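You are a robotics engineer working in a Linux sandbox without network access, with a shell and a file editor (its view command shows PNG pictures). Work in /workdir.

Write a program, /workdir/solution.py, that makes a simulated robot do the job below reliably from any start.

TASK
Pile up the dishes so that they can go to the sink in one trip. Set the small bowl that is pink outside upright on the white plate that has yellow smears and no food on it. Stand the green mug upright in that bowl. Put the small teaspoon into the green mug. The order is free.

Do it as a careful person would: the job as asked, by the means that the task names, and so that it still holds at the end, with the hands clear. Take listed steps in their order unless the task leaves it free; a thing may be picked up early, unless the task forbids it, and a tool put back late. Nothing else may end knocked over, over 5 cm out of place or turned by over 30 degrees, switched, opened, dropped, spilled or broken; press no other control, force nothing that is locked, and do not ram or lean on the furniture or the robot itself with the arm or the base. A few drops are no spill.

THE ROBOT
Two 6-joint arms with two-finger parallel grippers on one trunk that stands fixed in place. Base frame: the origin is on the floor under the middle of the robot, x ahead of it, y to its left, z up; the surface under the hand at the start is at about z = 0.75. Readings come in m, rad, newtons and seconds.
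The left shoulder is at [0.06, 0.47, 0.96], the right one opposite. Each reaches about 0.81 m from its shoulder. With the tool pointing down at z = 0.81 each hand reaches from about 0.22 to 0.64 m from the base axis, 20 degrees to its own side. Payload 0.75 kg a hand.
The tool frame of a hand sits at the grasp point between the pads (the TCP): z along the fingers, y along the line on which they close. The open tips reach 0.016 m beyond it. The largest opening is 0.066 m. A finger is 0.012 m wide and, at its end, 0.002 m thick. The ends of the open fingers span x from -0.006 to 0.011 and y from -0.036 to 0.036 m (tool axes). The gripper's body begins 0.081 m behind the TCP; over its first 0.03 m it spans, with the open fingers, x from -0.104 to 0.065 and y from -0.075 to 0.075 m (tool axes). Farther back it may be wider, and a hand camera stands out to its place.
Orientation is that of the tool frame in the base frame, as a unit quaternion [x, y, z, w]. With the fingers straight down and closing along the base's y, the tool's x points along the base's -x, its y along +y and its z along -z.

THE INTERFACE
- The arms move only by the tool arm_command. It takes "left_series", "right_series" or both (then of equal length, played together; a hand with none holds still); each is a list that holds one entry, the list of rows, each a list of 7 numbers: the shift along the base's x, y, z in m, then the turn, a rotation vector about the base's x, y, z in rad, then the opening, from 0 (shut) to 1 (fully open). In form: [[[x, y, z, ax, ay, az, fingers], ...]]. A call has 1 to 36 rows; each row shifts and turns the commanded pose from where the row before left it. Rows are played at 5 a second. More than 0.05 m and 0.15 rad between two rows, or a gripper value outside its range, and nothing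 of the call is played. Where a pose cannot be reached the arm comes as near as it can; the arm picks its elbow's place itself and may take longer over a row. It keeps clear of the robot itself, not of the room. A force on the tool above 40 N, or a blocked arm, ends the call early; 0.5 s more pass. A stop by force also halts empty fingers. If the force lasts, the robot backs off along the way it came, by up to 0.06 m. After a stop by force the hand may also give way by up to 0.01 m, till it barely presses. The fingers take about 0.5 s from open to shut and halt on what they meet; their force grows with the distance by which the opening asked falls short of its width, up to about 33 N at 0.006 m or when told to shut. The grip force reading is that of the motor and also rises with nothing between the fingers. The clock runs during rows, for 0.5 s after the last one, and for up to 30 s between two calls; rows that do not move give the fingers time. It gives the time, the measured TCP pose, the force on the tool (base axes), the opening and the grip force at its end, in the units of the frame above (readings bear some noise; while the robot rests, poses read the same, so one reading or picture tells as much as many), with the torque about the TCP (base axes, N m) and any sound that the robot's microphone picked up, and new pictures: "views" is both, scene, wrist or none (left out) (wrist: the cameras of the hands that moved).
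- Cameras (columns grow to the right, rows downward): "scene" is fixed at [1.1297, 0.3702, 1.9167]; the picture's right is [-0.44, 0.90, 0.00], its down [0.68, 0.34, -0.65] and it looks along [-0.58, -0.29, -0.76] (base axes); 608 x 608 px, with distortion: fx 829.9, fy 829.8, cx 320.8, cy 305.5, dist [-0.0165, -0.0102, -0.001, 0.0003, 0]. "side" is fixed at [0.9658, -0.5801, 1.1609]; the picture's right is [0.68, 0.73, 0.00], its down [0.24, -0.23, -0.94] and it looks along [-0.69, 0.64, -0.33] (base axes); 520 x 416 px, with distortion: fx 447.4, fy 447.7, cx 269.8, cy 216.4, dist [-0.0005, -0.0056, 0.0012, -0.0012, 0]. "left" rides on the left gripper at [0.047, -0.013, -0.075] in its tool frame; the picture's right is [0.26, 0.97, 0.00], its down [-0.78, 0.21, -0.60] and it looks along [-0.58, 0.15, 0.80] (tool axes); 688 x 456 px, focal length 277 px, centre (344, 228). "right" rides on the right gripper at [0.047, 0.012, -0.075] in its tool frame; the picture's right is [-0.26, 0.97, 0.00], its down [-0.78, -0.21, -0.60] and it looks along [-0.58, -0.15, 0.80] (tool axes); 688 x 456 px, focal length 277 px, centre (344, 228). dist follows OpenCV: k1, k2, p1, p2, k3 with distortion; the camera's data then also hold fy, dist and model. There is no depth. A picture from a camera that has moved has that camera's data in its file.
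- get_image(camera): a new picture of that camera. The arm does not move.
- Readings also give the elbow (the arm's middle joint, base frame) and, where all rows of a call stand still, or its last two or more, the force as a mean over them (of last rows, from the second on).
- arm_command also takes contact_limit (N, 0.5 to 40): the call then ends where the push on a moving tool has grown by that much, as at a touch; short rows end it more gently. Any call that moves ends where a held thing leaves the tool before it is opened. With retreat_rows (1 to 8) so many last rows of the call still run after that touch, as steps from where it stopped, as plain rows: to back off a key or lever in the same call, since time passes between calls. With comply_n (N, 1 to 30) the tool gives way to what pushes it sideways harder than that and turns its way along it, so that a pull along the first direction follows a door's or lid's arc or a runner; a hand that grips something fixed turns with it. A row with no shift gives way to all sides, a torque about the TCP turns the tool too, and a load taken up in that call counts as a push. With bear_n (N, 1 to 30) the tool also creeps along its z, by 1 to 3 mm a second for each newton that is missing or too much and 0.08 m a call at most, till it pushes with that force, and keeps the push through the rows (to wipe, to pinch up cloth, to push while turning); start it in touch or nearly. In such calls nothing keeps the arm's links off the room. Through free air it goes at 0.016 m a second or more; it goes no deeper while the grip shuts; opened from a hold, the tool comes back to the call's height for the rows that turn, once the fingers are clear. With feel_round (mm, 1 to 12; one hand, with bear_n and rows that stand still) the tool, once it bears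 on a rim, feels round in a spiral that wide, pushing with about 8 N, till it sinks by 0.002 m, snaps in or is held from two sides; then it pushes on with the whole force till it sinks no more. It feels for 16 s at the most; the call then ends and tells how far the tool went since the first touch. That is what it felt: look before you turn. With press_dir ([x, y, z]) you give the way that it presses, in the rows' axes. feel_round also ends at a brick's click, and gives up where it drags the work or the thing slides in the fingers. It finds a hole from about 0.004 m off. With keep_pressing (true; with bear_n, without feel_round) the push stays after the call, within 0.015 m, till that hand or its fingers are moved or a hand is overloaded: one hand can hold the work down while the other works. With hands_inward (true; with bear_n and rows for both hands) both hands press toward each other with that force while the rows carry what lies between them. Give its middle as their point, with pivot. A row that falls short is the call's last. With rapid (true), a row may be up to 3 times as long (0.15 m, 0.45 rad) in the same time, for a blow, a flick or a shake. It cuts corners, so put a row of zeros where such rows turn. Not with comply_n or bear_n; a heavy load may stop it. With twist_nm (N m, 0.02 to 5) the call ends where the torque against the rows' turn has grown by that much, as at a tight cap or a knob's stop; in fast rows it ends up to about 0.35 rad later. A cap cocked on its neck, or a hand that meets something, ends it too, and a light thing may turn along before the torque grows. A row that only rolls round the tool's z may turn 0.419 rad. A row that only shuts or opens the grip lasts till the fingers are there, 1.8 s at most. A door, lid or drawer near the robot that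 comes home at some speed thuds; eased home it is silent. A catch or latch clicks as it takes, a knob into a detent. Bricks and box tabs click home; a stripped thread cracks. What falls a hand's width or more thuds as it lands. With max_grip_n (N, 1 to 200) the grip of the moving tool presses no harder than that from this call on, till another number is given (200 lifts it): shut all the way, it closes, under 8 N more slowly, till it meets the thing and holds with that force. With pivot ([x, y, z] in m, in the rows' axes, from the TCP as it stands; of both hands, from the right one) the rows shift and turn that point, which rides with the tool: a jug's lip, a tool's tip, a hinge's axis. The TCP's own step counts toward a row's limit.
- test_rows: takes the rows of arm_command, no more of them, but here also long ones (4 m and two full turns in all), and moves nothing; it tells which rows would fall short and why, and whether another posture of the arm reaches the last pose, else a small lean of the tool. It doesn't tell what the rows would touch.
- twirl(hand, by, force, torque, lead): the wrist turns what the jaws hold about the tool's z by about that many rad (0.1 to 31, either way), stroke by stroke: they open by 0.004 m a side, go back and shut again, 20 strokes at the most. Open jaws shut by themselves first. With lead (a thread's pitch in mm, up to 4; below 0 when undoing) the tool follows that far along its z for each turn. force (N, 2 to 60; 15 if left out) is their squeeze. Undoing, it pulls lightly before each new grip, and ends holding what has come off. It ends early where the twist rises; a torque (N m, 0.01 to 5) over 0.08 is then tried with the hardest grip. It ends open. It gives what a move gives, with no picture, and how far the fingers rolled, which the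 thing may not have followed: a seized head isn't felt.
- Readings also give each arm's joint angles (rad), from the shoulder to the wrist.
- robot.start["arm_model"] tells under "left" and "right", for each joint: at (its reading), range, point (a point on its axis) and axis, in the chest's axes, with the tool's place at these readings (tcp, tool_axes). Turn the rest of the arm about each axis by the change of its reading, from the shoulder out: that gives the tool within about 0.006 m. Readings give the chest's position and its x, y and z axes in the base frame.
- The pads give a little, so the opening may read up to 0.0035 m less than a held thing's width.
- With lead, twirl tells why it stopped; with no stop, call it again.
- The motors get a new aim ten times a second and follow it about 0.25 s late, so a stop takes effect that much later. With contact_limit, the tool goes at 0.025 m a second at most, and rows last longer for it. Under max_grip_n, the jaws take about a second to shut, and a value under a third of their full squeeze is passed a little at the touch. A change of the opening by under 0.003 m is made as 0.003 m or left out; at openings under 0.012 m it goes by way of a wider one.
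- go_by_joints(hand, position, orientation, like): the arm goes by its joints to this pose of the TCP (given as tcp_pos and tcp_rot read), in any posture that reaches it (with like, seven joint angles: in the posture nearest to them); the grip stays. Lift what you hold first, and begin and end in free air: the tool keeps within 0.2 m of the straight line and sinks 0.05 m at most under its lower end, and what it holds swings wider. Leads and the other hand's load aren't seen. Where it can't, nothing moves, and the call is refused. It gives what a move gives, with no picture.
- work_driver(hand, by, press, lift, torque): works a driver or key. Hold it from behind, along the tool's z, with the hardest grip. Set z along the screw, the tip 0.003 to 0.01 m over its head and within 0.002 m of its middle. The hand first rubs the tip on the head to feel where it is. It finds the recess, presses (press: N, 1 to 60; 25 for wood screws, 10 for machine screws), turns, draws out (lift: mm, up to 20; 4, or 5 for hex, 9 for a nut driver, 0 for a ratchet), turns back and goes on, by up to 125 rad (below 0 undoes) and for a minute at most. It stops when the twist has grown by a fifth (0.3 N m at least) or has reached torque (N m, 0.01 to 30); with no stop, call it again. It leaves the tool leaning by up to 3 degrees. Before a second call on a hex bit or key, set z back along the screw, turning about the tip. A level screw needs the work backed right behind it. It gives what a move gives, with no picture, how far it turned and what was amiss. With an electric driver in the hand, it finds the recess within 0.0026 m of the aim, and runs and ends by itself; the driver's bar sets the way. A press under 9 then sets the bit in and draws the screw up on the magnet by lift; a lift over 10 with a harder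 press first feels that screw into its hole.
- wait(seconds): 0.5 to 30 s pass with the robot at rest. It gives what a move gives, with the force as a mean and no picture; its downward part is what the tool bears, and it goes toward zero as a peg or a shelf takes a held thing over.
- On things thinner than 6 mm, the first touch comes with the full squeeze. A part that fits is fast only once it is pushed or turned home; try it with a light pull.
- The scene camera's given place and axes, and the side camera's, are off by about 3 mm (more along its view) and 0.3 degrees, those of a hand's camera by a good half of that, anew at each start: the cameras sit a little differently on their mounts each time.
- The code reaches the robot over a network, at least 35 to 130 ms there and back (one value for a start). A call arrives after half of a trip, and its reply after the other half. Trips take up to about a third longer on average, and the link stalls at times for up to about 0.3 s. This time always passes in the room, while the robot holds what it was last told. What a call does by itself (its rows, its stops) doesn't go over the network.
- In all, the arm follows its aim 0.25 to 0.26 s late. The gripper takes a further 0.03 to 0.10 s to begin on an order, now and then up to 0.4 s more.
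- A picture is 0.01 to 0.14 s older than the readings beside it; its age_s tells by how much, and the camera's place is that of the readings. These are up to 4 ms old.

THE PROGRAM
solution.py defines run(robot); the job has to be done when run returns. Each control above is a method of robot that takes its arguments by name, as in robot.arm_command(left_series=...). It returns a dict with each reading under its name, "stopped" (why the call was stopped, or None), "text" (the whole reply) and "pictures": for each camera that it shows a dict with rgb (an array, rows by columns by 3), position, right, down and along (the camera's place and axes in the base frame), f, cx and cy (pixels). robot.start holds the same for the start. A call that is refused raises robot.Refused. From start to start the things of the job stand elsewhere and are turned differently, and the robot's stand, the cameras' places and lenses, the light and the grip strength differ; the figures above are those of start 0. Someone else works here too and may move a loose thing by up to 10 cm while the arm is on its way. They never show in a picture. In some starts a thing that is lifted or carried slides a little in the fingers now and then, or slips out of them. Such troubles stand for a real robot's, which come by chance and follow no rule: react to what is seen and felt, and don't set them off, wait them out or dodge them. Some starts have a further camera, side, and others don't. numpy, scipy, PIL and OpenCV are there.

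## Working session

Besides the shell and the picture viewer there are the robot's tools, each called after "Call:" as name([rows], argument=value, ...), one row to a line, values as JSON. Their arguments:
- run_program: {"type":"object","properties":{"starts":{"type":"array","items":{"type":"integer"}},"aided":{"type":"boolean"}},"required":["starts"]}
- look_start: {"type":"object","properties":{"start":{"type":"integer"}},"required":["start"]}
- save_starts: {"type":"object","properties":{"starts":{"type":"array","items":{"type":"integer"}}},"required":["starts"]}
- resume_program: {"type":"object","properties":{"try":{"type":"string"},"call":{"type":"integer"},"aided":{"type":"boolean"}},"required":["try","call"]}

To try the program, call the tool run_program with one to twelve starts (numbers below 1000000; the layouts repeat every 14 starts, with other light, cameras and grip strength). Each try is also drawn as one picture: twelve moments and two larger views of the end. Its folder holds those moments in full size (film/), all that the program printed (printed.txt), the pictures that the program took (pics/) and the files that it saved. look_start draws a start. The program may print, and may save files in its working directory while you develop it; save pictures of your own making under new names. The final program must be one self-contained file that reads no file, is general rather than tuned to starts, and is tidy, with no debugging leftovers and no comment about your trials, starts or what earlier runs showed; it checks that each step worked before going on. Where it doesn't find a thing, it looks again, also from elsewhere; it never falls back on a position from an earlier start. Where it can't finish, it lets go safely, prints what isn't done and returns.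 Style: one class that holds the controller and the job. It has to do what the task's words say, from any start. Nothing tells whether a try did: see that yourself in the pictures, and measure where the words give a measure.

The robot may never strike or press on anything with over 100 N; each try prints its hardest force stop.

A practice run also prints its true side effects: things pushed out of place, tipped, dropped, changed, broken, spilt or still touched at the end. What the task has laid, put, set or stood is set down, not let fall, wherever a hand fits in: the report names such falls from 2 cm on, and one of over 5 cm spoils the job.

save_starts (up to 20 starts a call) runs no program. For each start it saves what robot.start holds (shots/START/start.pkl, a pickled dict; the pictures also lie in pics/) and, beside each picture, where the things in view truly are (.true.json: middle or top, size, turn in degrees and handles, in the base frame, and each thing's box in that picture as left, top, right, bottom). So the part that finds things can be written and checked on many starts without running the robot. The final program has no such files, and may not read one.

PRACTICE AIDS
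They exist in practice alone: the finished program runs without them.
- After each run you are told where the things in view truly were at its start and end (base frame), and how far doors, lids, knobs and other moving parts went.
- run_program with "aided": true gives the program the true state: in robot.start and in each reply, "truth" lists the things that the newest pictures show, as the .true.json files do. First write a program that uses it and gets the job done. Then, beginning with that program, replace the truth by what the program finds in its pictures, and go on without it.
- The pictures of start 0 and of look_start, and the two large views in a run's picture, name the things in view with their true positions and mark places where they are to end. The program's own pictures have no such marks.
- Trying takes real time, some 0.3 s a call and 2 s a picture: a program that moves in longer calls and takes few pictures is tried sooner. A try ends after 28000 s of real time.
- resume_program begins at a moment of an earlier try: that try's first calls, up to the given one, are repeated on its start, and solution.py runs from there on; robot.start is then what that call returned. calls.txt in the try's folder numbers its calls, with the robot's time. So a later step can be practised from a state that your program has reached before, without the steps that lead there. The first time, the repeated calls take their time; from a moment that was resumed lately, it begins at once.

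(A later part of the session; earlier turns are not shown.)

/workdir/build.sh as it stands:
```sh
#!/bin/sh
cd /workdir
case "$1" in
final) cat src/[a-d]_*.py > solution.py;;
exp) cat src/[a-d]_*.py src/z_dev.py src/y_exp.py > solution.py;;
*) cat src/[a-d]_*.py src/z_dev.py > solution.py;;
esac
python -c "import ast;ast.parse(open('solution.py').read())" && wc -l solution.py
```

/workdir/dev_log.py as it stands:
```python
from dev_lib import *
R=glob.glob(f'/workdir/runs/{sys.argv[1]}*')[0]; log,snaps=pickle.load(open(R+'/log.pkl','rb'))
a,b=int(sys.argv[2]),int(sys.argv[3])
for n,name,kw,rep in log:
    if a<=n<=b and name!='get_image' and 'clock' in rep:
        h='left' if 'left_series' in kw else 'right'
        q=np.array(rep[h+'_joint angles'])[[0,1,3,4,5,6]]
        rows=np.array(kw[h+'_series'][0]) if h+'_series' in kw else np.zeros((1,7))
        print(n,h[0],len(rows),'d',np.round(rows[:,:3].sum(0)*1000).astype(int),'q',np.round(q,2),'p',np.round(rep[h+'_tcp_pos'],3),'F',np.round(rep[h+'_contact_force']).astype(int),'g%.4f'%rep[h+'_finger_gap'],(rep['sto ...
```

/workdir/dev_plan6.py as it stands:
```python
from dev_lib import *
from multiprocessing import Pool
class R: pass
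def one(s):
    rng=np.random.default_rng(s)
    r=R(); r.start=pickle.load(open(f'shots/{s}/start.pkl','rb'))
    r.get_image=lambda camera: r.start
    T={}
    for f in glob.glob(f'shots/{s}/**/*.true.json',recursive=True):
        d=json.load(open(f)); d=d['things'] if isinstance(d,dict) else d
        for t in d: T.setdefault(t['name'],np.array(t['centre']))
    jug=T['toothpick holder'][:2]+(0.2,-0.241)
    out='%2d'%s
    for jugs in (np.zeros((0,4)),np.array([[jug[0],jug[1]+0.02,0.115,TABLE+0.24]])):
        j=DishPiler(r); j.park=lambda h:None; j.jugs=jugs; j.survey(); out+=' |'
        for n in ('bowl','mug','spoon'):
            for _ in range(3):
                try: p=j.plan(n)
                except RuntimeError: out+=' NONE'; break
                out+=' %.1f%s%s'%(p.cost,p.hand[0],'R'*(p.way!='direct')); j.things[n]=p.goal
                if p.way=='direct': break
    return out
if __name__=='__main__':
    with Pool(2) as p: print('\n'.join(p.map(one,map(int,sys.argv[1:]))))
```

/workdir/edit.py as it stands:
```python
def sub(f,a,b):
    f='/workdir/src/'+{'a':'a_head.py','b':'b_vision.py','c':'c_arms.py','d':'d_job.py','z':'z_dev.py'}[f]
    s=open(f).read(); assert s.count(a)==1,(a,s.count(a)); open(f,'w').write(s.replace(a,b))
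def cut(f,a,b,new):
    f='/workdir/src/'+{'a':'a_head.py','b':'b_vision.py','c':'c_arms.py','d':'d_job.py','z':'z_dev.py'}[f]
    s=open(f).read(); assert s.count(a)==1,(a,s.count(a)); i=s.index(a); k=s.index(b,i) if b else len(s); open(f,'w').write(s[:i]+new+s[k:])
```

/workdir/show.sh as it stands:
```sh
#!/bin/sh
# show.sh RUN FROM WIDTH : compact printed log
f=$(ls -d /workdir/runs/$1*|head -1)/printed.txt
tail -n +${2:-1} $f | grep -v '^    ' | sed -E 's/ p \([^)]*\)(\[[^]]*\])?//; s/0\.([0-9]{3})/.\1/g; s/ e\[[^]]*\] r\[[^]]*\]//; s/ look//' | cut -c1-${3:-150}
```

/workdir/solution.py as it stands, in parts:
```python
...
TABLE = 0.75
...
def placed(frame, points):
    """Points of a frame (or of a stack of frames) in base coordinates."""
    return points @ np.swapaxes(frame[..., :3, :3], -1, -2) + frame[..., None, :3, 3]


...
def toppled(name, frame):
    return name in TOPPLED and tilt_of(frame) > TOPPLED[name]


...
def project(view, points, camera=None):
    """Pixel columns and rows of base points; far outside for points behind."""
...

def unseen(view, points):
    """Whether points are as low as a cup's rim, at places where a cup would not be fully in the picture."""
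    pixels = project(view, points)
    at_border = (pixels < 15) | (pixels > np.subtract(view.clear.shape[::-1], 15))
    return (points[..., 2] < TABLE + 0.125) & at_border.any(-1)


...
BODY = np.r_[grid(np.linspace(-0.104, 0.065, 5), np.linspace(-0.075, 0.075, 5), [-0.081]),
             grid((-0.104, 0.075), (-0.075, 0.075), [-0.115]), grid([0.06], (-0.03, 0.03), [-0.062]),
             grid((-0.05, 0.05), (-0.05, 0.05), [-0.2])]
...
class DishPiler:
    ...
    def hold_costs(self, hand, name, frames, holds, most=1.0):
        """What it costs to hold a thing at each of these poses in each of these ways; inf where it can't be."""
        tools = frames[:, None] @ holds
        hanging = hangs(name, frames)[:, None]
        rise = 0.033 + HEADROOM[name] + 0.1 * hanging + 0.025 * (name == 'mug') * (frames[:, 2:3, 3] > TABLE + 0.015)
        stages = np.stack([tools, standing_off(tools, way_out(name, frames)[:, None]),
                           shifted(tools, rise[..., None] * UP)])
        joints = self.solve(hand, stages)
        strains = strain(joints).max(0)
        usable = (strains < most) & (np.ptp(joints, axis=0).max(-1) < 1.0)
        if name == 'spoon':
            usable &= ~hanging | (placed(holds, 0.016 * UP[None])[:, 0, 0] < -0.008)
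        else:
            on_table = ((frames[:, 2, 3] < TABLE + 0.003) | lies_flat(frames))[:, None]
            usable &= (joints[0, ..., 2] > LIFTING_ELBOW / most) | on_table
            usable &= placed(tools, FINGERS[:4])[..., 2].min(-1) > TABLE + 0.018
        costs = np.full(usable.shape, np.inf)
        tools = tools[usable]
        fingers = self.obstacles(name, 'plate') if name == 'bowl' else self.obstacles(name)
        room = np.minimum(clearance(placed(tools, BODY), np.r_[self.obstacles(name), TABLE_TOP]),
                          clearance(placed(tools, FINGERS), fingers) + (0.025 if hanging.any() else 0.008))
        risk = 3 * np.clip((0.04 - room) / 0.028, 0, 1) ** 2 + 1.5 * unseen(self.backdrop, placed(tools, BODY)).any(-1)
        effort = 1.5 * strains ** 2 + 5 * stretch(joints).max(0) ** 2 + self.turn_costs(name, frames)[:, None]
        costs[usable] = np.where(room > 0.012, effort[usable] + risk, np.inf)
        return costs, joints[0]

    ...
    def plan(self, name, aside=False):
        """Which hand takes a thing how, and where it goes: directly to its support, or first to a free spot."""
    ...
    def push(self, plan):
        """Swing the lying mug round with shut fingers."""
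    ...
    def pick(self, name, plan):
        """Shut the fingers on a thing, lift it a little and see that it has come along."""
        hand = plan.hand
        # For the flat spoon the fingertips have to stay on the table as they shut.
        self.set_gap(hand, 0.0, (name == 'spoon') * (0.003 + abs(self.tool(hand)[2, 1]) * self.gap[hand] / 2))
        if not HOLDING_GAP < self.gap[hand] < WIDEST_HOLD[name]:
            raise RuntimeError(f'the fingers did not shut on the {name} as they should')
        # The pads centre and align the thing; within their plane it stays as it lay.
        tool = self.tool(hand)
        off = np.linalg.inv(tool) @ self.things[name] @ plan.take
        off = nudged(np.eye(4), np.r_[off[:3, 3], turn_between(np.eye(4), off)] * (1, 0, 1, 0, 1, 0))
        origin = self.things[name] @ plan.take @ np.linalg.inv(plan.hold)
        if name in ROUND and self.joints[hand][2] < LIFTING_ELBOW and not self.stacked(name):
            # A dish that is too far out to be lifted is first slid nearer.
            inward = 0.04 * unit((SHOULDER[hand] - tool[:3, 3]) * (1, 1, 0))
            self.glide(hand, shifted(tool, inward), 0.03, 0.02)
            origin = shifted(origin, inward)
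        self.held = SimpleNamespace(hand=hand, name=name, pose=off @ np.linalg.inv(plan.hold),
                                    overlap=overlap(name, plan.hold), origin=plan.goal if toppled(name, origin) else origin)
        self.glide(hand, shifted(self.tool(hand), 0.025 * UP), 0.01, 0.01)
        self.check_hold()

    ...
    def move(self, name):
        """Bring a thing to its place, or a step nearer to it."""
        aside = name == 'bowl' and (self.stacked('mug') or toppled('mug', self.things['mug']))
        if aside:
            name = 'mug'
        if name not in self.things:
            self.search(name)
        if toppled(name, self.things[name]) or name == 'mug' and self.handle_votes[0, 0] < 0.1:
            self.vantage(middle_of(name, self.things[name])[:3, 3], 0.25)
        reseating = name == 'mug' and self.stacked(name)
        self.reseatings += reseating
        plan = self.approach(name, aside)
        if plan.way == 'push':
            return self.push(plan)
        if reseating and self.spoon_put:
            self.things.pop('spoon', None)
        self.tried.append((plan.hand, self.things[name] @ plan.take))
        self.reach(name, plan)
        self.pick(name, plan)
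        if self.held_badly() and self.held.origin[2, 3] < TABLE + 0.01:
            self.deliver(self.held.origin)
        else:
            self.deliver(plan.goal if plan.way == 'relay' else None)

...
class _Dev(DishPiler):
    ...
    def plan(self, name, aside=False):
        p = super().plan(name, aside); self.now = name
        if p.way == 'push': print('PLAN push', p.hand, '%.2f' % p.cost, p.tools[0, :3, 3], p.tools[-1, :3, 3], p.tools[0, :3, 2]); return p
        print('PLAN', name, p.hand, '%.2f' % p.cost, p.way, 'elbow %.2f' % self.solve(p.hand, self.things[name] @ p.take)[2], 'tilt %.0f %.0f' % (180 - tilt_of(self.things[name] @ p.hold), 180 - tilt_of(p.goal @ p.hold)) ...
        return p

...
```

```bash
cd /workdir && cat > /tmp/e4.py <<'E'
from edit import *
cut('b','def unseen(',None,'''def unseen(view, points):
    """How far (0 to 1) points as low as a cup's rim reach into places where a cup would not be fully in the picture."""
    pixels = project(view, points)
    inside = np.minimum(pixels, view.clear.shape[::-1] - pixels).min(-1)
    return np.clip((45 - inside) / 35, 0, 1) * (points[..., 2] < TABLE + 0.125)
''')
sub('d',"1.5 * unseen(self.backdrop, placed(tools, BODY)).any(-1)","1.5 * unseen(self.backdrop, placed(tools, BODY)).max(-1)")
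sub('d',"""            return self.push(plan)
""","""            self.push(plan)
            return
""")
sub('d',"""        self.held = SimpleNamespace(hand=hand, name=name, pose=off @ np.linalg.inv(plan.hold),
                                    overlap=overlap(name, plan.hold), origin=plan.goal if toppled(name, origin) else origin)
""","""        self.held = SimpleNamespace(hand=hand, name=name, pose=off @ np.linalg.inv(plan.hold),
                                    origin=plan.goal if toppled(name, origin) else origin,
                                    overlap=overlap(name, plan.hold))
""")
E
PYTHONPATH=/workdir python /tmp/e4.py; python dev_plan6.py $(seq 0 20) 28 29 32 40 | cut -d'|' -f1,3; ./build.sh final; awk 'length>120{print FILENAME":"FNR": "length}' src/[a-d]*.py; python -m pyflakes solution.py 2>&1 | head; ./show.sh 061_start213 1 170 | grep -B12 -A8 STOPPED; python dev_log.py 061_start213 188 197 | cut -c1-170
```

```text
 0 | 0.6l 1.7l 9.1rR 2.5r
 1 | 0.1r 3.2r 0.9r
 2 | 0.1r 1.9r 6.6rR 1.2r
 3 | 0.3l 3.6l 7.6rR 2.7l
 4 | 0.5l 1.6l 6.1rR 1.5r
 5 | 2.1l 1.9l 2.2r
 6 | 0.0l 2.7l 6.7rR 2.4r
 7 | 0.1l 1.7l 2.8r
 8 | 0.4r 5.9r 5.9rR 1.3r
 9 | 1.6r 2.7r 1.5r
10 | 0.0r 1.1r 2.5r
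11 | 0.0l 4.2l 1.2r
12 | 0.4l 1.7r 2.9r
13 | 0.1l 1.7l 4.5rR 1.6r
14 | 0.7l 1.7l 8.2rR 2.6r
15 | 0.1r 2.9r 1.0r
16 | 0.1r 1.8r 6.6rR 2.2r
17 | 0.3l 3.0l 5.6rR 2.7r
18 | 0.8l 1.6l 8.2rR 3.0r
19 | 2.2l 1.8l 2.0r
20 | 0.0l 2.8l 5.5rR 1.3l
28 | 0.3l 1.6l 8.1rR 2.6r
29 | 0.1r 3.2r 0.8r
32 | 0.6l 1.6l 5.8rR 2.0r
40 | 0.1l 1.7r 3.3r
1851 solution.py
python3.13: No module named pyflakes
160 222s r S:mp W: g.0065 s* (.638 -.212 .773 t2)[3 -4 -3 T2]
164 231s r S:bmp W: g.0065 s* (.365 .049 .773 t4)[1 -7 -6 T4]
167 233s r S:bmp W: g.0065 s* (.371 .049 .773 t1)[1 -8 -5 T1]
171 land [ 9.5  5.6  1.7 -0.5]
175 250s SURVEY m (.368 -.169 .773 t0)[5 -8 -1 T3] b (.365 -.159 .755 t0)[5 -6 -0 T0] s (.376 .053 .750 t0)[6 -6 0 T5]
UNDONE ['spoon']
PLAN spoon left 3.58 direct elbow 1.10 tilt 0 72 along -33 skew 0
178 258s l S:bmp W: g.0659 s (.376 .053 .750 t0)[6 -6 0 T5]
181 271s sight z.855 s (.386 .057 .749 t2)[15 -2 -1 T5]
183 273s sight z.798 s (.383 .057 .745 t2)[13 -2 -5 T5]
192 land [18.  13.9  9.   5.   0.1 -2.3 -2.4 -2.4 -2.4]
193 282s sight z.767 s (.382 .057 .750 t1)[12 -2 -0 T5]
194 STOPPED stopped in row 4 (left hand): the force on the tool passed its limit a
198 287s l S:bmp W: g.0072 s* (.384 .062 .778 t2)[10 -6 -2 T7]
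199 SLIDE spoon [ 5. 14. -3.] g.0072 T77 z1.000
204 298s l S:bmp W: g.0072 s* (.380 -.188 .997 t74)[12 -5 2 T77]
208 302s l S:bmp W: g.0072 s* (.379 -.180 .955 t71)[12 -7 2 T75]
211 306s l S:bmp W: g.0072 s* (.380 -.182 .868 t72)[12 -7 1 T76]
214 land [ 3.2  0.7 -1.9]
219 325s SURVEY m (.369 -.168 .773 t1)[4 -7 -0 T3] b (.364 -.159 .755 t0)[4 -6 -0 T0]
222 331s r S:bmp W: g.0659 
188 l 2 d [ 0  0 -4] q [ 0.86  0.87  1.19  0.03  1.08 -2.26] p [0.406 0.063 0.769] F [-4  5  5] g0.0420 
189 l 2 d [ 0  0 -4] q [ 0.86  0.87  1.19  0.03  1.07 -2.26] p [0.406 0.061 0.767] F [ 1 -2  8] g0.0422 
190 l 2 d [ 0  0 -4] q [ 0.86  0.87  1.19  0.04  1.06 -2.26] p [0.406 0.061 0.767] F [ 1 -2 10] g0.0424 
191 l 2 d [ 0  0 -4] q [ 0.86  0.87  1.19  0.04  1.06 -2.26] p [0.406 0.061 0.767] F [-2  2 16] g0.0428 
192 l 1 d [0 0 7] q [ 0.86  0.87  1.19  0.04  1.06 -2.26] p [0.406 0.061 0.767] F [-3  3  8] g0.0428 
194 l 5 d [ 0  0 -4] q [ 0.85  0.87  1.19  0.03  1.07 -2.25] p [0.409 0.066 0.766] F [ 10 -12   0] g0.0072 stopped in row 4 (
195 l 5 d [ 0  0 -2] q [ 0.85  0.87  1.19  0.03  1.07 -2.25] p [0.408 0.067 0.766] F [0 0 1] g0.0072 
196 l 5 d [ 7 -5 50] q [ 0.84  0.82  1.19  0.03  1.12 -2.25] p [0.411 0.066 0.796] F [ 0  0 -9] g0.0072 
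```

```bash
cd /workdir && ./build.sh final && rm -rf bak/src_063 && cp -r src bak/src_063 && tail -5 solution.py
```

```text
1851 solution.py
            print(f'Not done: the {name} was not seen in its place {where} the {SUPPORT[name]}.')


def run(robot):
    DishPiler(robot).run()
```

Call:
run_program(starts=[246,247,248,249,250,251,252,253,254,255,256,257])

```text
start 246: the program ran to its end; ended at 246 s after 152 calls; force stops 0; side effects: none; picture: runs/063_start246/film.png
truly, at the start (base frame, m): small bowl middle [0.278, 0.146, 0.781], turned 94.0 degrees; curry plate middle [0.34, -0.224, 0.764], turned -120.0 degrees; mug middle [0.648, -0.099, 0.797], turned -139.0 degrees; teaspoon middle [0.621, -0.366, 0.757], turned -177.0 degrees; toothpick holder middle [0.278, -0.411, 0.764], turned -46.0 degrees; tumbler middle [0.53, 0.245, 0.796], turned -90.0 degrees; holder cap middle [0.254, -0.434, 0.764], turned -49.0 degrees
truly, at the end (base frame, m): small bowl middle [0.344, -0.219, 0.786], turned 78.0 degrees; curry plate middle [0.34, -0.224, 0.764], turned -120.0 degrees; mug middle [0.343, -0.227, 0.822], turned -89.0 degrees; teaspoon middle [0.335, -0.199, 0.841], turned -80.0 degrees; jug lid middle [0.482, -0.652, 0.97], turned 28.0 degrees; holder cap middle [0.254, -0.434, 0.764], turned -49.0 degrees; toothpick holder middle [0.278, -0.411, 0.764], turned -46.0 degrees; water jug middle [0.46, -0.664, 0.859], turned 28.0 degrees; yoghurt plate middle [0.296, -0.755, 0.764], turned -15.0 degrees

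start 247: the program ran to its end; ended at 193 s after 127 calls; force stops 0; side effects: none; picture: runs/063_start247/film.png
truly, at the start (base frame, m): small bowl middle [0.328, 0.2, 0.781], turned -44.0 degrees; curry plate middle [0.303, -0.177, 0.764], turned -85.0 degrees; mug middle [0.566, 0.007, 0.797], turned 92.0 degrees; teaspoon middle [0.56, -0.215, 0.757], turned 66.0 degrees; toothpick holder middle [0.279, -0.361, 0.764], turned -46.0 degrees; holder cap middle [0.255, -0.384, 0.764], turned -49.0 degrees; tumbler middle [0.53, 0.295, 0.796], turned -90.0 degrees
truly, at the end (base frame, m): small bowl middle [0.303, -0.174, 0.786], turned -42.0 degrees; curry plate middle [0.303, -0.177, 0.764], turned -85.0 degrees; mug middle [0.297, -0.167, 0.821], turned 132.0 degrees; teaspoon middle [0.314, -0.205, 0.84], turned 120.0 degrees; jug lid middle [0.482, -0.602, 0.97], turned 28.0 degrees; holder cap middle [0.255, -0.384, 0.764], turned -49.0 degrees; toothpick holder middle [0.279, -0.361, 0.764], turned -46.0 degrees; water jug middle [0.46, -0.614, 0.859], turned 28.0 degrees; yoghurt plate middle [0.296, -0.705, 0.764], turned -15.0 degrees; jug lid middle [0.551, -0.77, 0.997], turned 2.0 degrees

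start 248: the program ran to its end; ended at 178 s after 125 calls; force stops 0; side effects: none; picture: runs/063_start248/film.png
truly, at the start (base frame, m): small bowl middle [0.278, -0.033, 0.781], turned 32.0 degrees; curry plate middle [0.342, -0.304, 0.764], turned 53.0 degrees; mug middle [0.524, -0.231, 0.797], turned -90.0 degrees; teaspoon middle [0.616, -0.245, 0.757], turned 98.0 degrees; toothpick holder middle [0.279, -0.511, 0.764], turned -46.0 degrees; holder cap middle [0.255, -0.534, 0.764], turned -49.0 degrees; tumbler middle [0.53, 0.145, 0.796], turned -90.0 degrees; bread crumb middle [0.598, -0.003, 0.752], turned 60.0 degrees; bread crumb middle [0.61, 0.0, 0.752], turned -90.0 degrees; bread crumb middle [0.614, -0.013, 0.752], turned -40.0 degrees; bread crumb middle [0.617, 0.011, 0.752], turned 10.0 degrees
truly, at the end (base frame, m): small bowl middle [0.343, -0.297, 0.786], turned 33.0 degrees; curry plate middle [0.342, -0.304, 0.764], turned 53.0 degrees; mug middle [0.342, -0.304, 0.821], turned -91.0 degrees; teaspoon middle [0.338, -0.271, 0.844], turned -64.0 degrees; toothpick holder middle [0.279, -0.511, 0.764], turned -46.0 degrees; holder cap middle [0.255, -0.534, 0.764], turned -49.0 degrees; jug lid middle [0.482, -0.752, 0.97], turned 28.0 degrees; water jug middle [0.46, -0.764, 0.859], turned 28.0 degrees

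start 249: the program ran to its end; ended at 214 s after 145 calls; force stops 0; side effects: none; picture: runs/063_start249/film.png
truly, at the start (base frame, m): small bowl middle [0.422, 0.145, 0.781], turned 34.0 degrees; curry plate middle [0.301, -0.099, 0.764], turned 79.0 degrees; mug middle [0.643, 0.088, 0.797], turned -134.0 degrees; teaspoon middle [0.529, -0.125, 0.757], turned 50.0 degrees; toothpick holder middle [0.279, -0.261, 0.764], turned -46.0 degrees; holder cap middle [0.255, -0.284, 0.764], turned -49.0 degrees; tumbler middle [0.53, 0.395, 0.796], turned -90.0 degrees; mug middle [0.665, 0.375, 0.797], turned 110.0 degrees; jug lid middle [0.482, -0.502, 0.97], turned 28.0 degrees
truly, at the end (base frame, m): small bowl middle [0.3, -0.107, 0.786], turned 35.0 degrees; curry plate middle [0.301, -0.099, 0.764], turned 79.0 degrees; mug middle [0.292, -0.112, 0.821], turned -143.0 degrees; teaspoon middle [0.305, -0.082, 0.841], turned -91.0 degrees; jug lid middle [0.482, -0.502, 0.97], turned 28.0 degrees; water jug middle [0.46, -0.514, 0.859], turned 28.0 degrees; yoghurt plate middle [0.296, -0.605, 0.764], turned -15.0 degrees; holder cap middle [0.255, -0.284, 0.764], turned -49.0 degrees; jug lid middle [0.551, -0.67, 0.997], turned 2.0 degrees; toothpick holder middle [0.279, -0.261, 0.764], turned -46.0 degrees; water jug middle [0.529, -0.671, 0.869], turned 2.0 degrees; tumbler middle [0.53, 0.395, 0.796], turned -90.0 degrees

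start 250: the program ran to its end; ended at 397 s after 240 calls; force stops 0; side effects: none; picture: runs/063_start250/film.png
truly, at the start (base frame, m): small bowl middle [0.432, 0.154, 0.781], turned 103.0 degrees; curry plate middle [0.291, -0.086, 0.764], turned -72.0 degrees; mug middle [0.517, -0.064, 0.797], turned -84.0 degrees; teaspoon middle [0.653, -0.121, 0.757], turned -19.0 degrees; toothpick holder middle [0.279, -0.311, 0.764], turned -46.0 degrees; holder cap middle [0.255, -0.334, 0.764], turned -49.0 degrees; tumbler middle [0.53, 0.345, 0.796], turned -90.0 degrees; bread crumb middle [0.598, 0.197, 0.752], turned 60.0 degrees; bread crumb middle [0.61, 0.2, 0.752], turned -90.0 degrees; bread crumb middle [0.614, 0.187, 0.752], turned -40.0 degrees; bread crumb middle [0.617, 0.211, 0.752], turned 10.0 degrees
truly, at the end (base frame, m): small bowl middle [0.287, -0.087, 0.786], turned 66.0 degrees; curry plate middle [0.291, -0.086, 0.764], turned -72.0 degrees; mug middle [0.294, -0.091, 0.822], turned -45.0 degrees; teaspoon middle [0.266, -0.077, 0.843], turned -40.0 degrees; jug lid middle [0.482, -0.552, 0.97], turned 28.0 degrees; water jug middle [0.46, -0.564, 0.859], turned 28.0 degrees; holder cap middle [0.255, -0.334, 0.764], turned -49.0 degrees; toothpick holder middle [0.279, -0.311, 0.764], turned -46.0 degrees; yoghurt plate middle [0.296, -0.655, 0.764], turned -15.0 degrees; jug lid middle [0.551, -0.72, 0.997], turned 2.0 degrees; tumbler middle [0.53, 0.345, 0.796], turned -90.0 degrees
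Trouble: the bowl is not where it was
Trouble: the right arm was stopped: stopped in row 17 (right hand): the held thing left the tool; the commanded pose is now the measured one
Trouble: no hand can bring the mug to the bowl

start 251: the program ran to its end; ended at 225 s after 149 calls; force stops 0; side effects: none; picture: runs/063_start251/film.png
truly, at the start (base frame, m): small bowl middle [0.342, 0.226, 0.781], turned 90.0 degrees; curry plate middle [0.335, -0.065, 0.764], turned -178.0 degrees; mug middle [0.58, 0.105, 0.797], turned -122.0 degrees; teaspoon middle [0.625, -0.204, 0.757], turned -177.0 degrees; toothpick holder middle [0.279, -0.311, 0.764], turned -46.0 degrees; tumbler middle [0.53, 0.345, 0.796], turned -90.0 degrees; holder cap middle [0.255, -0.334, 0.764], turned -49.0 degrees; bread crumb middle [0.61, 0.2, 0.752], turned -90.0 degrees; bread crumb middle [0.617, 0.211, 0.752], turned 10.0 degrees; mug middle [0.665, 0.325, 0.797], turned 110.0 degrees
truly, at the end (base frame, m): small bowl middle [0.336, -0.07, 0.786], turned 166.0 degrees; curry plate middle [0.335, -0.065, 0.764], turned -178.0 degrees; mug middle [0.328, -0.067, 0.821], turned 171.0 degrees; teaspoon middle [0.329, -0.059, 0.844], turned -35.0 degrees; jug lid middle [0.482, -0.552, 0.97], turned 28.0 degrees; water jug middle [0.46, -0.564, 0.859], turned 28.0 degrees; holder cap middle [0.255, -0.334, 0.764], turned -49.0 degrees; toothpick holder middle [0.279, -0.311, 0.764], turned -46.0 degrees; yoghurt plate middle [0.296, -0.655, 0.764], turned -15.0 degrees; jug lid middle [0.551, -0.72, 0.997], turned 2.0 degrees; tumbler middle [0.53, 0.345, 0.796], turned -90.0 degrees

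start 252: the program ran to its end; ended at 253 s after 179 calls; force stops 0; side effects: none; picture: runs/063_start252/film.png
truly, at the start (base frame, m): small bowl middle [0.427, 0.224, 0.781], turned -115.0 degrees; curry plate middle [0.292, -0.047, 0.764], turned 93.0 degrees; mug middle [0.492, 0.008, 0.797], turned -168.0 degrees; teaspoon middle [0.644, -0.107, 0.757], turned -123.0 degrees; toothpick holder middle [0.279, -0.261, 0.764], turned -46.0 degrees; holder cap middle [0.254, -0.284, 0.764], turned -49.0 degrees
truly, at the end (base frame, m): small bowl middle [0.297, -0.06, 0.786], turned -63.0 degrees; curry plate middle [0.292, -0.047, 0.764], turned 93.0 degrees; mug middle [0.29, -0.053, 0.821], turned 135.0 degrees; teaspoon middle [0.293, -0.052, 0.842], turned -43.0 degrees; jug lid middle [0.482, -0.502, 0.97], turned 28.0 degrees; water jug middle [0.46, -0.514, 0.859], turned 28.0 degrees; yoghurt plate middle [0.296, -0.605, 0.764], turned -15.0 degrees; jug lid middle [0.551, -0.67, 0.997], turned 2.0 degrees; holder cap middle [0.254, -0.284, 0.764], turned -49.0 degrees; toothpick holder middle [0.279, -0.261, 0.764], turned -46.0 degrees; water jug middle [0.529, -0.671, 0.869], turned 2.0 degrees; tumbler middle [0.53, 0.395, 0.796], turned -90.0 degrees
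Trouble: the left arm was stopped: stopped in row 10 (left hand): the held thing left the tool; the commanded pose is now the measured one

start 253: the program ran to its end; ended at 176 s after 123 calls; force stops 0; side effects: none; picture: runs/063_start253/film.png
truly, at the start (base frame, m): small bowl middle [0.316, 0.138, 0.781], turned -136.0 degrees; curry plate middle [0.348, -0.159, 0.764], turned -64.0 degrees; mug middle [0.606, -0.073, 0.797], turned -130.0 degrees; teaspoon middle [0.613, -0.237, 0.757], turned -27.0 degrees; toothpick holder middle [0.279, -0.361, 0.764], turned -46.0 degrees; holder cap middle [0.255, -0.384, 0.764], turned -49.0 degrees; jug lid middle [0.482, -0.602, 0.97], turned 28.0 degrees; tumbler middle [0.53, 0.295, 0.796], turned -90.0 degrees
truly, at the end (base frame, m): small bowl middle [0.349, -0.155, 0.786], turned -162.0 degrees; curry plate middle [0.348, -0.159, 0.764], turned -64.0 degrees; mug middle [0.347, -0.162, 0.821], turned -107.0 degrees; teaspoon middle [0.345, -0.129, 0.844], turned -65.0 degrees; jug lid middle [0.482, -0.602, 0.97], turned 28.0 degrees; holder cap middle [0.255, -0.384, 0.764], turned -49.0 degrees; toothpick holder middle [0.279, -0.361, 0.764], turned -46.0 degrees; water jug middle [0.46, -0.614, 0.859], turned 28.0 degrees; yoghurt plate middle [0.296, -0.705, 0.764], turned -15.0 degrees; jug lid middle [0.551, -0.77, 0.997], turned 2.0 degrees

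start 254: the program ran to its end; ended at 420 s after 300 calls; force stops 0; side effects: none; picture: runs/063_start254/film.png
truly, at the start (base frame, m): small bowl middle [0.35, 0.037, 0.781], turned 40.0 degrees; curry plate middle [0.296, -0.202, 0.764], turned 100.0 degrees; mug middle [0.467, 0.056, 0.797], turned 86.0 degrees; teaspoon middle [0.617, -0.111, 0.757], turned -156.0 degrees; toothpick holder middle [0.229, -0.361, 0.764], turned -46.0 degrees; holder cap middle [0.204, -0.384, 0.764], turned -49.0 degrees; tumbler middle [0.48, 0.295, 0.796], turned -90.0 degrees
truly, at the end (base frame, m): small bowl middle [0.298, -0.2, 0.786], turned 53.0 degrees; curry plate middle [0.296, -0.202, 0.764], turned 100.0 degrees; mug middle [0.305, -0.193, 0.821], turned 48.0 degrees; teaspoon middle [0.281, -0.186, 0.843], turned -60.0 degrees; jug lid middle [0.432, -0.602, 0.97], turned 28.0 degrees; water jug middle [0.41, -0.614, 0.859], turned 28.0 degrees; holder cap middle [0.204, -0.384, 0.764], turned -49.0 degrees; toothpick holder middle [0.229, -0.361, 0.764], turned -46.0 degrees; jug lid middle [0.501, -0.77, 0.997], turned 2.0 degrees; yoghurt plate middle [0.246, -0.705, 0.764], turned -15.0 degrees; tumbler middle [0.48, 0.295, 0.796], turned -90.0 degrees
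Trouble: the mug cannot be carried to its place
Trouble: the right arm was stopped: stopped in row 27 (right hand): the held thing left the tool; the commanded pose is now the measured one

start 255: the program ran to its end; ended at 250 s after 160 calls; force stops 0; side effects: none; picture: runs/063_start255/film.png
truly, at the start (base frame, m): small bowl middle [0.277, 0.179, 0.781], turned -153.0 degrees; curry plate middle [0.366, -0.136, 0.764], turned 12.0 degrees; mug middle [0.504, 0.168, 0.797], turned 166.0 degrees; teaspoon middle [0.636, -0.207, 0.757], turned -174.0 degrees; toothpick holder middle [0.279, -0.311, 0.764], turned -46.0 degrees; tumbler middle [0.53, 0.345, 0.796], turned -90.0 degrees; holder cap middle [0.254, -0.334, 0.764], turned -49.0 degrees
truly, at the end (base frame, m): small bowl middle [0.364, -0.144, 0.786], turned -117.0 degrees; curry plate middle [0.366, -0.136, 0.764], turned 12.0 degrees; mug middle [0.366, -0.137, 0.821], turned 80.0 degrees; teaspoon middle [0.367, -0.166, 0.843], turned 132.0 degrees; jug lid middle [0.482, -0.552, 0.97], turned 28.0 degrees; water jug middle [0.46, -0.564, 0.859], turned 28.0 degrees; holder cap middle [0.254, -0.334, 0.764], turned -49.0 degrees; toothpick holder middle [0.279, -0.311, 0.764], turned -46.0 degrees; yoghurt plate middle [0.296, -0.655, 0.764], turned -15.0 degrees; jug lid middle [0.551, -0.72, 0.997], turned 2.0 degrees; tumbler middle [0.53, 0.345, 0.796], turned -90.0 degrees
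Trouble: the spoon is not where it was

start 256: the program ran to its end; ended at 511 s after 377 calls; force stops 3, the hardest at 40 N; side effects: none; picture: runs/063_start256/film.png
truly, at the start (base frame, m): small bowl middle [0.412, 0.218, 0.781], turned 51.0 degrees; curry plate middle [0.35, -0.026, 0.764], turned 2.0 degrees; mug middle [0.589, 0.112, 0.797], turned -91.0 degrees; teaspoon middle [0.541, -0.087, 0.757], turned -175.0 degrees; toothpick holder middle [0.279, -0.261, 0.764], turned -46.0 degrees; holder cap middle [0.255, -0.284, 0.764], turned -49.0 degrees; tumbler middle [0.53, 0.395, 0.796], turned -90.0 degrees; bread crumb middle [0.61, 0.25, 0.752], turned -90.0 degrees; jug lid middle [0.482, -0.502, 0.97], turned 28.0 degrees
truly, at the end (base frame, m): small bowl middle [0.346, -0.023, 0.786], turned 25.0 degrees; curry plate middle [0.346, -0.028, 0.764], turned 0.0 degrees; mug middle [0.345, -0.032, 0.82], turned -95.0 degrees; teaspoon middle [0.342, -0.022, 0.837], turned 44.0 degrees; jug lid middle [0.482, -0.502, 0.97], turned 28.0 degrees; water jug middle [0.46, -0.514, 0.859], turned 28.0 degrees; yoghurt plate middle [0.296, -0.605, 0.764], turned -15.0 degrees; jug lid middle [0.551, -0.67, 0.997], turned 2.0 degrees; holder cap middle [0.255, -0.284, 0.764], turned -49.0 degrees; toothpick holder middle [0.279, -0.261, 0.764], turned -46.0 degrees; tumbler middle [0.53, 0.395, 0.796], turned -90.0 degrees; water jug middle [0.529, -0.671, 0.869], turned 2.0 degrees
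Trouble: the spoon does not go down into its place

start 257: the program ran to its end; ended at 358 s after 227 calls; force stops 0; side effects: none; picture: runs/063_start257/film.png
truly, at the start (base frame, m): small bowl middle [0.389, 0.251, 0.781], turned 11.0 degrees; curry plate middle [0.382, -0.108, 0.764], turned -100.0 degrees; mug middle [0.454, 0.084, 0.797], turned -3.0 degrees; teaspoon middle [0.619, -0.108, 0.757], turned 7.0 degrees; tumbler middle [0.53, 0.345, 0.796], turned -90.0 degrees; toothpick holder middle [0.279, -0.311, 0.764], turned -46.0 degrees; bread crumb middle [0.61, 0.2, 0.752], turned -90.0 degrees; holder cap middle [0.254, -0.334, 0.764], turned -49.0 degrees; bread crumb middle [0.617, 0.211, 0.752], turned 10.0 degrees; mug middle [0.665, 0.325, 0.797], turned 110.0 degrees
truly, at the end (base frame, m): small bowl middle [0.382, -0.116, 0.786], turned -67.0 degrees; curry plate middle [0.382, -0.108, 0.764], turned -100.0 degrees; mug middle [0.387, -0.122, 0.822], turned -60.0 degrees; teaspoon middle [0.383, -0.094, 0.841], turned -63.0 degrees; jug lid middle [0.482, -0.552, 0.97], turned 28.0 degrees; water jug middle [0.46, -0.564, 0.859], turned 28.0 degrees; holder cap middle [0.254, -0.334, 0.764], turned -49.0 degrees; toothpick holder middle [0.279, -0.311, 0.764], turned -46.0 degrees; yoghurt plate middle [0.296, -0.655, 0.764], turned -15.0 degrees; jug lid middle [0.551, -0.72, 0.997], turned 2.0 degrees; tumbler middle [0.53, 0.345, 0.796], turned -90.0 degrees; water jug middle [0.529, -0.721, 0.869], turned 2.0 degrees
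Trouble: the right arm was stopped: stopped in row 13 (right hand): the held thing left the tool; the commanded pose is now the measured one
```

```bash
cd /workdir && ls runs/063_start256 runs/063_start256/film | head -40; ls runs/063_start256/pics | tail -5; cat > dev_end.py <<'E'
import sys,glob,cv2,numpy as np,json,re
tiles=[]
for R in sorted(glob.glob(f'runs/{sys.argv[1]}_*')):
    f=sorted(glob.glob(R+'/pics/*_scene.png'))[-1]
    w=sorted(glob.glob(R+'/pics/*_left.png')+glob.glob(R+'/pics/*_right.png'))[-1]
    im=cv2.imread(f); b,g,r=im.astype(int).transpose(2,0,1)
    m=cv2.morphologyEx(((g-np.maximum(r,b))>18).astype(np.uint8),cv2.MORPH_OPEN,np.ones((3,3)))
    n,l,st,c=cv2.connectedComponentsWithStats(m); k=1+st[1:,4].argmax(); x,y=c[k].astype(int)
    im=cv2.copyMakeBorder(im,90,90,90,90,0)[y+10:y+170,x+10:x+170]
    t=np.hstack([cv2.resize(im,(240,240),interpolation=cv2.INTER_CUBIC),cv2.resize(cv2.imread(w)[:,116:572],(240,240),interpolation=cv2.INTER_AREA)])
    cv2.putText(t,R.split('start')[1],(4,18),0,.6,(0,255,255),2); tiles.append(t)
while len(tiles)%3: tiles.append(0*tiles[0])
cv2.imwrite('viz/a.png',np.vstack([np.hstack(tiles[i:i+3]) for i in range(0,len(tiles),3)]))
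E
python dev_end.py 063
```

```text
runs/063_start256:
calls.txt
film
film.png
pics
printed.txt
solution.py

runs/063_start256/film:
00_0s.png
01_56s.png
02_107s.png
03_204s.png
04_287s.png
05_339s.png
06_393s.png
07_425s.png
08_442s.png
09_465s.png
10_478s.png
11_511s.png
398_scene.png
400_scene.json
400_scene.png
401_left.json
401_left.png
```

View /workdir/viz/a.png

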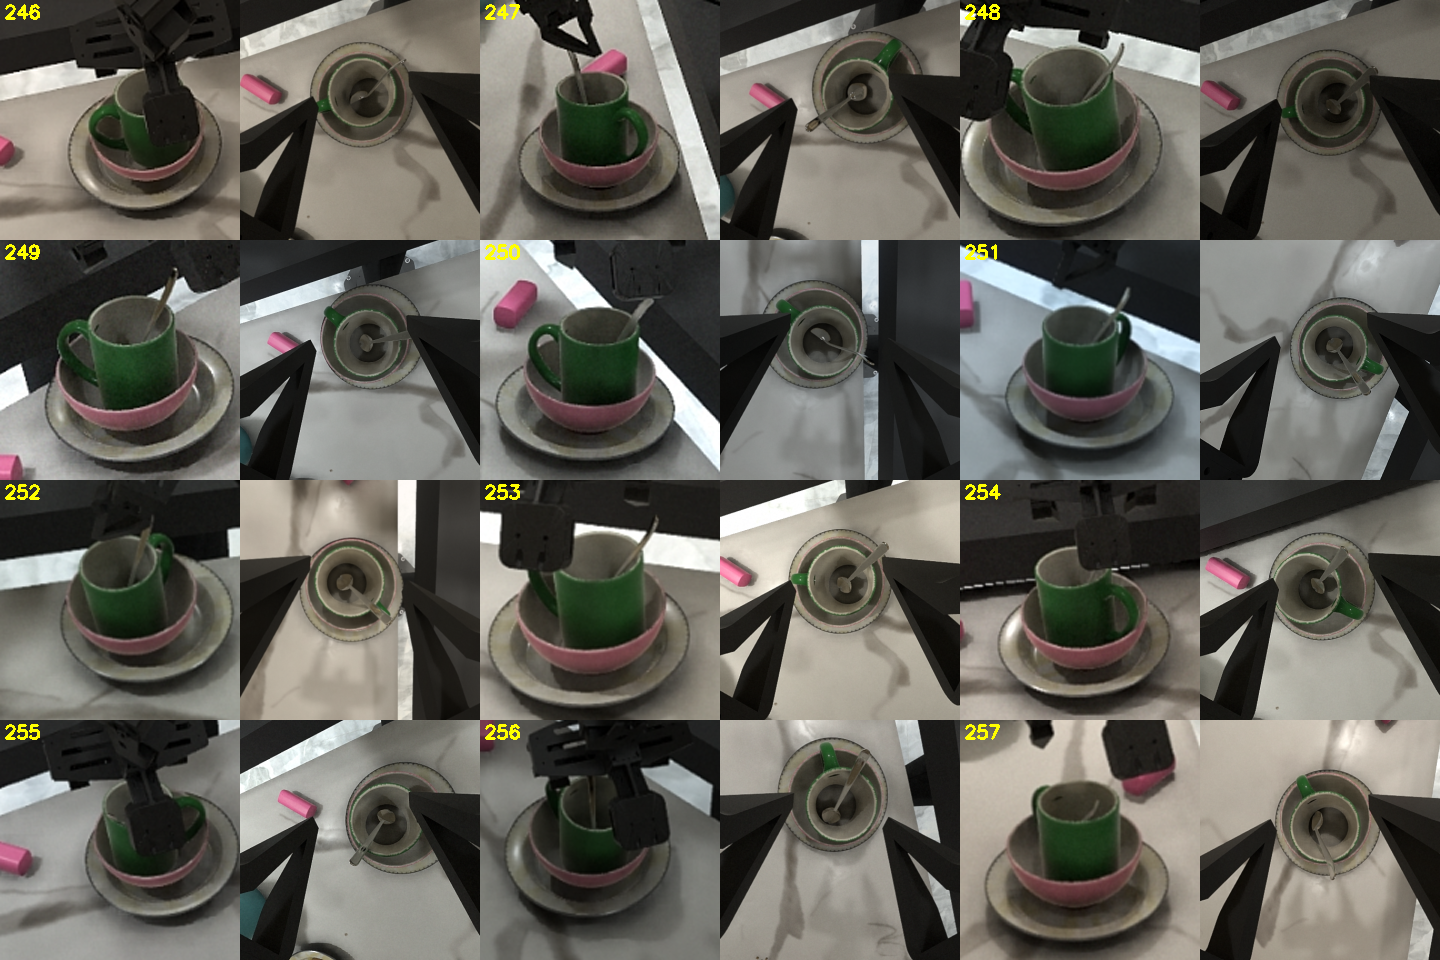

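View /workdir/runs/063_start256/film.png

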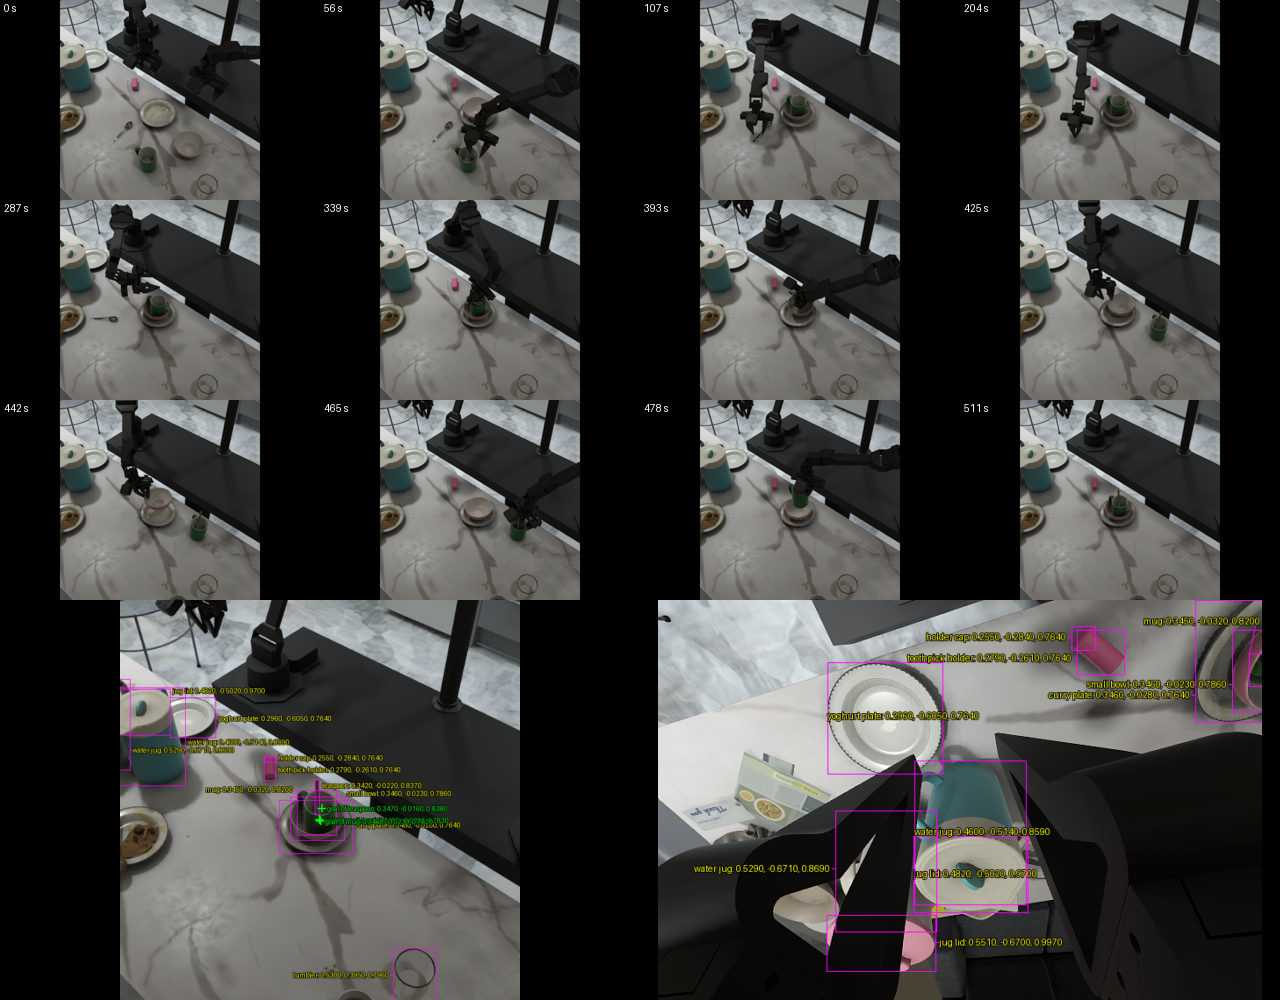

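```bash
cd /workdir && cp solution.py bak/final_063.py && ./build.sh
```

```text
1969 solution.py
```

Call:
run_program(starts=[256,250,254], aided=true)

```text
start 256: the program ran to its end; ended at 339 s after 233 calls; force stops 0; side effects: none; picture: runs/064_start256/film.png
truly, at the start (base frame, m): small bowl middle [0.412, 0.218, 0.781], turned 51.0 degrees; curry plate middle [0.35, -0.026, 0.764], turned 2.0 degrees; mug middle [0.589, 0.112, 0.797], turned -91.0 degrees; teaspoon middle [0.541, -0.087, 0.757], turned -175.0 degrees; toothpick holder middle [0.279, -0.261, 0.764], turned -46.0 degrees; holder cap middle [0.255, -0.284, 0.764], turned -49.0 degrees; tumbler middle [0.53, 0.395, 0.796], turned -90.0 degrees; bread crumb middle [0.61, 0.25, 0.752], turned -90.0 degrees; jug lid middle [0.482, -0.502, 0.97], turned 28.0 degrees
truly, at the end (base frame, m): small bowl middle [0.353, -0.03, 0.786], turned 26.0 degrees; curry plate middle [0.35, -0.026, 0.764], turned 2.0 degrees; mug middle [0.357, -0.037, 0.821], turned -74.0 degrees; teaspoon middle [0.378, -0.021, 0.848], turned 169.0 degrees; jug lid middle [0.482, -0.502, 0.97], turned 28.0 degrees; water jug middle [0.46, -0.514, 0.859], turned 28.0 degrees; yoghurt plate middle [0.296, -0.605, 0.764], turned -15.0 degrees; jug lid middle [0.551, -0.67, 0.997], turned 2.0 degrees; holder cap middle [0.255, -0.284, 0.764], turned -49.0 degrees; toothpick holder middle [0.279, -0.261, 0.764], turned -46.0 degrees; tumbler middle [0.53, 0.395, 0.796], turned -90.0 degrees; water jug middle [0.529, -0.671, 0.869], turned 2.0 degrees
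                                                                                                                                                                                                                                                                                                                                                                                                                                                                                                                                                                                                                                                                                                                                                                                                                                                                                                                                                                                                                                                                                                                                                                                                                                                                                                                                                                                                                                                                                                                                                                                                                                                                                                                                                                                                                                                                                                                                                                                                                                                                                                                                                                                                                                                                                                                                                                                                                                                                                                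                          
TILTS {'b': 0, 'p': 0, 'm': 5, 's': 73}
END calls 233 clock 338.5 cpu 28

start 250: the program ran to its end; ended at 182 s after 119 calls; force stops 0; side effects: none; picture: runs/064_start250/film.png
truly, at the start (base frame, m): small bowl middle [0.432, 0.154, 0.781], turned 103.0 degrees; curry plate middle [0.291, -0.086, 0.764], turned -72.0 degrees; mug middle [0.517, -0.064, 0.797], turned -84.0 degrees; teaspoon middle [0.653, -0.121, 0.757], turned -19.0 degrees; toothpick holder middle [0.279, -0.311, 0.764], turned -46.0 degrees; holder cap middle [0.255, -0.334, 0.764], turned -49.0 degrees; tumbler middle [0.53, 0.345, 0.796], turned -90.0 degrees; bread crumb middle [0.598, 0.197, 0.752], turned 60.0 degrees; bread crumb middle [0.61, 0.2, 0.752], turned -90.0 degrees; bread crumb middle [0.614, 0.187, 0.752], turned -40.0 degrees; bread crumb middle [0.617, 0.211, 0.752], turned 10.0 degrees
truly, at the end (base frame, m): small bowl middle [0.29, -0.085, 0.786], turned 8.0 degrees; curry plate middle [0.291, -0.086, 0.764], turned -72.0 degrees; mug middle [0.298, -0.086, 0.821], turned -20.0 degrees; teaspoon middle [0.269, -0.074, 0.841], turned -1.0 degrees; jug lid middle [0.482, -0.552, 0.97], turned 28.0 degrees; water jug middle [0.46, -0.564, 0.859], turned 28.0 degrees; holder cap middle [0.255, -0.334, 0.764], turned -49.0 degrees; toothpick holder middle [0.279, -0.311, 0.764], turned -46.0 degrees; yoghurt plate middle [0.296, -0.655, 0.764], turned -15.0 degrees; jug lid middle [0.551, -0.72, 0.997], turned 2.0 degrees; tumbler middle [0.53, 0.345, 0.796], turned -90.0 degrees
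                                                                                                                                                                                                                                                                                                                                                                                                                                                                                                                                                                                                                                                                                                                                                                                                                                                                                                                                                                                                                                                                                                                                                                                                                                                                                                                                                                                                                                                                                                                                                                                                                                                                                                                                                                                                                                                                                                                                                                                                                                                                                                                                                                                                                                                                                                                                                                                                                                                                                                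                          
TILTS {'b': 0, 'p': 0, 'm': 2, 's': 99}
END calls 119 clock 182.3 cpu 17

start 254: the program ran to its end; ended at 234 s after 157 calls; force stops 0; side effects: none; picture: runs/064_start254/film.png
truly, at the start (base frame, m): small bowl middle [0.35, 0.037, 0.781], turned 40.0 degrees; curry plate middle [0.296, -0.202, 0.764], turned 100.0 degrees; mug middle [0.467, 0.056, 0.797], turned 86.0 degrees; teaspoon middle [0.617, -0.111, 0.757], turned -156.0 degrees; toothpick holder middle [0.229, -0.361, 0.764], turned -46.0 degrees; holder cap middle [0.204, -0.384, 0.764], turned -49.0 degrees; tumbler middle [0.48, 0.295, 0.796], turned -90.0 degrees
truly, at the end (base frame, m): small bowl middle [0.301, -0.194, 0.786], turned 58.0 degrees; curry plate middle [0.296, -0.202, 0.764], turned 100.0 degrees; mug middle [0.302, -0.184, 0.82], turned 77.0 degrees; teaspoon middle [0.311, -0.222, 0.845], turned 120.0 degrees; jug lid middle [0.432, -0.602, 0.97], turned 28.0 degrees; water jug middle [0.41, -0.614, 0.859], turned 28.0 degrees; holder cap middle [0.204, -0.384, 0.764], turned -49.0 degrees; toothpick holder middle [0.229, -0.361, 0.764], turned -46.0 degrees; jug lid middle [0.501, -0.77, 0.997], turned 2.0 degrees; yoghurt plate middle [0.246, -0.705, 0.764], turned -15.0 degrees; tumbler middle [0.48, 0.295, 0.796], turned -90.0 degrees; water jug middle [0.479, -0.771, 0.869], turned 2.0 degrees
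                                                                                                                                                                                                                                                                                                                                                                                                                                                                                                                                                                                                                                                                                                                                                                                                                                                                                                                                                                                                                                                                                                                                                                                                                                                                                                                                                                                                                                                                                                                                                                                                                                                                                                                                                                                                                                                                                                                                                                                                                                                                                                                                                                                                                                                                                                                                                                                                                                                                                                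                          
TILTS {'b': 0, 'p': 0, 'm': 6, 's': 73}
END calls 157 clock 234.3 cpu 22
```

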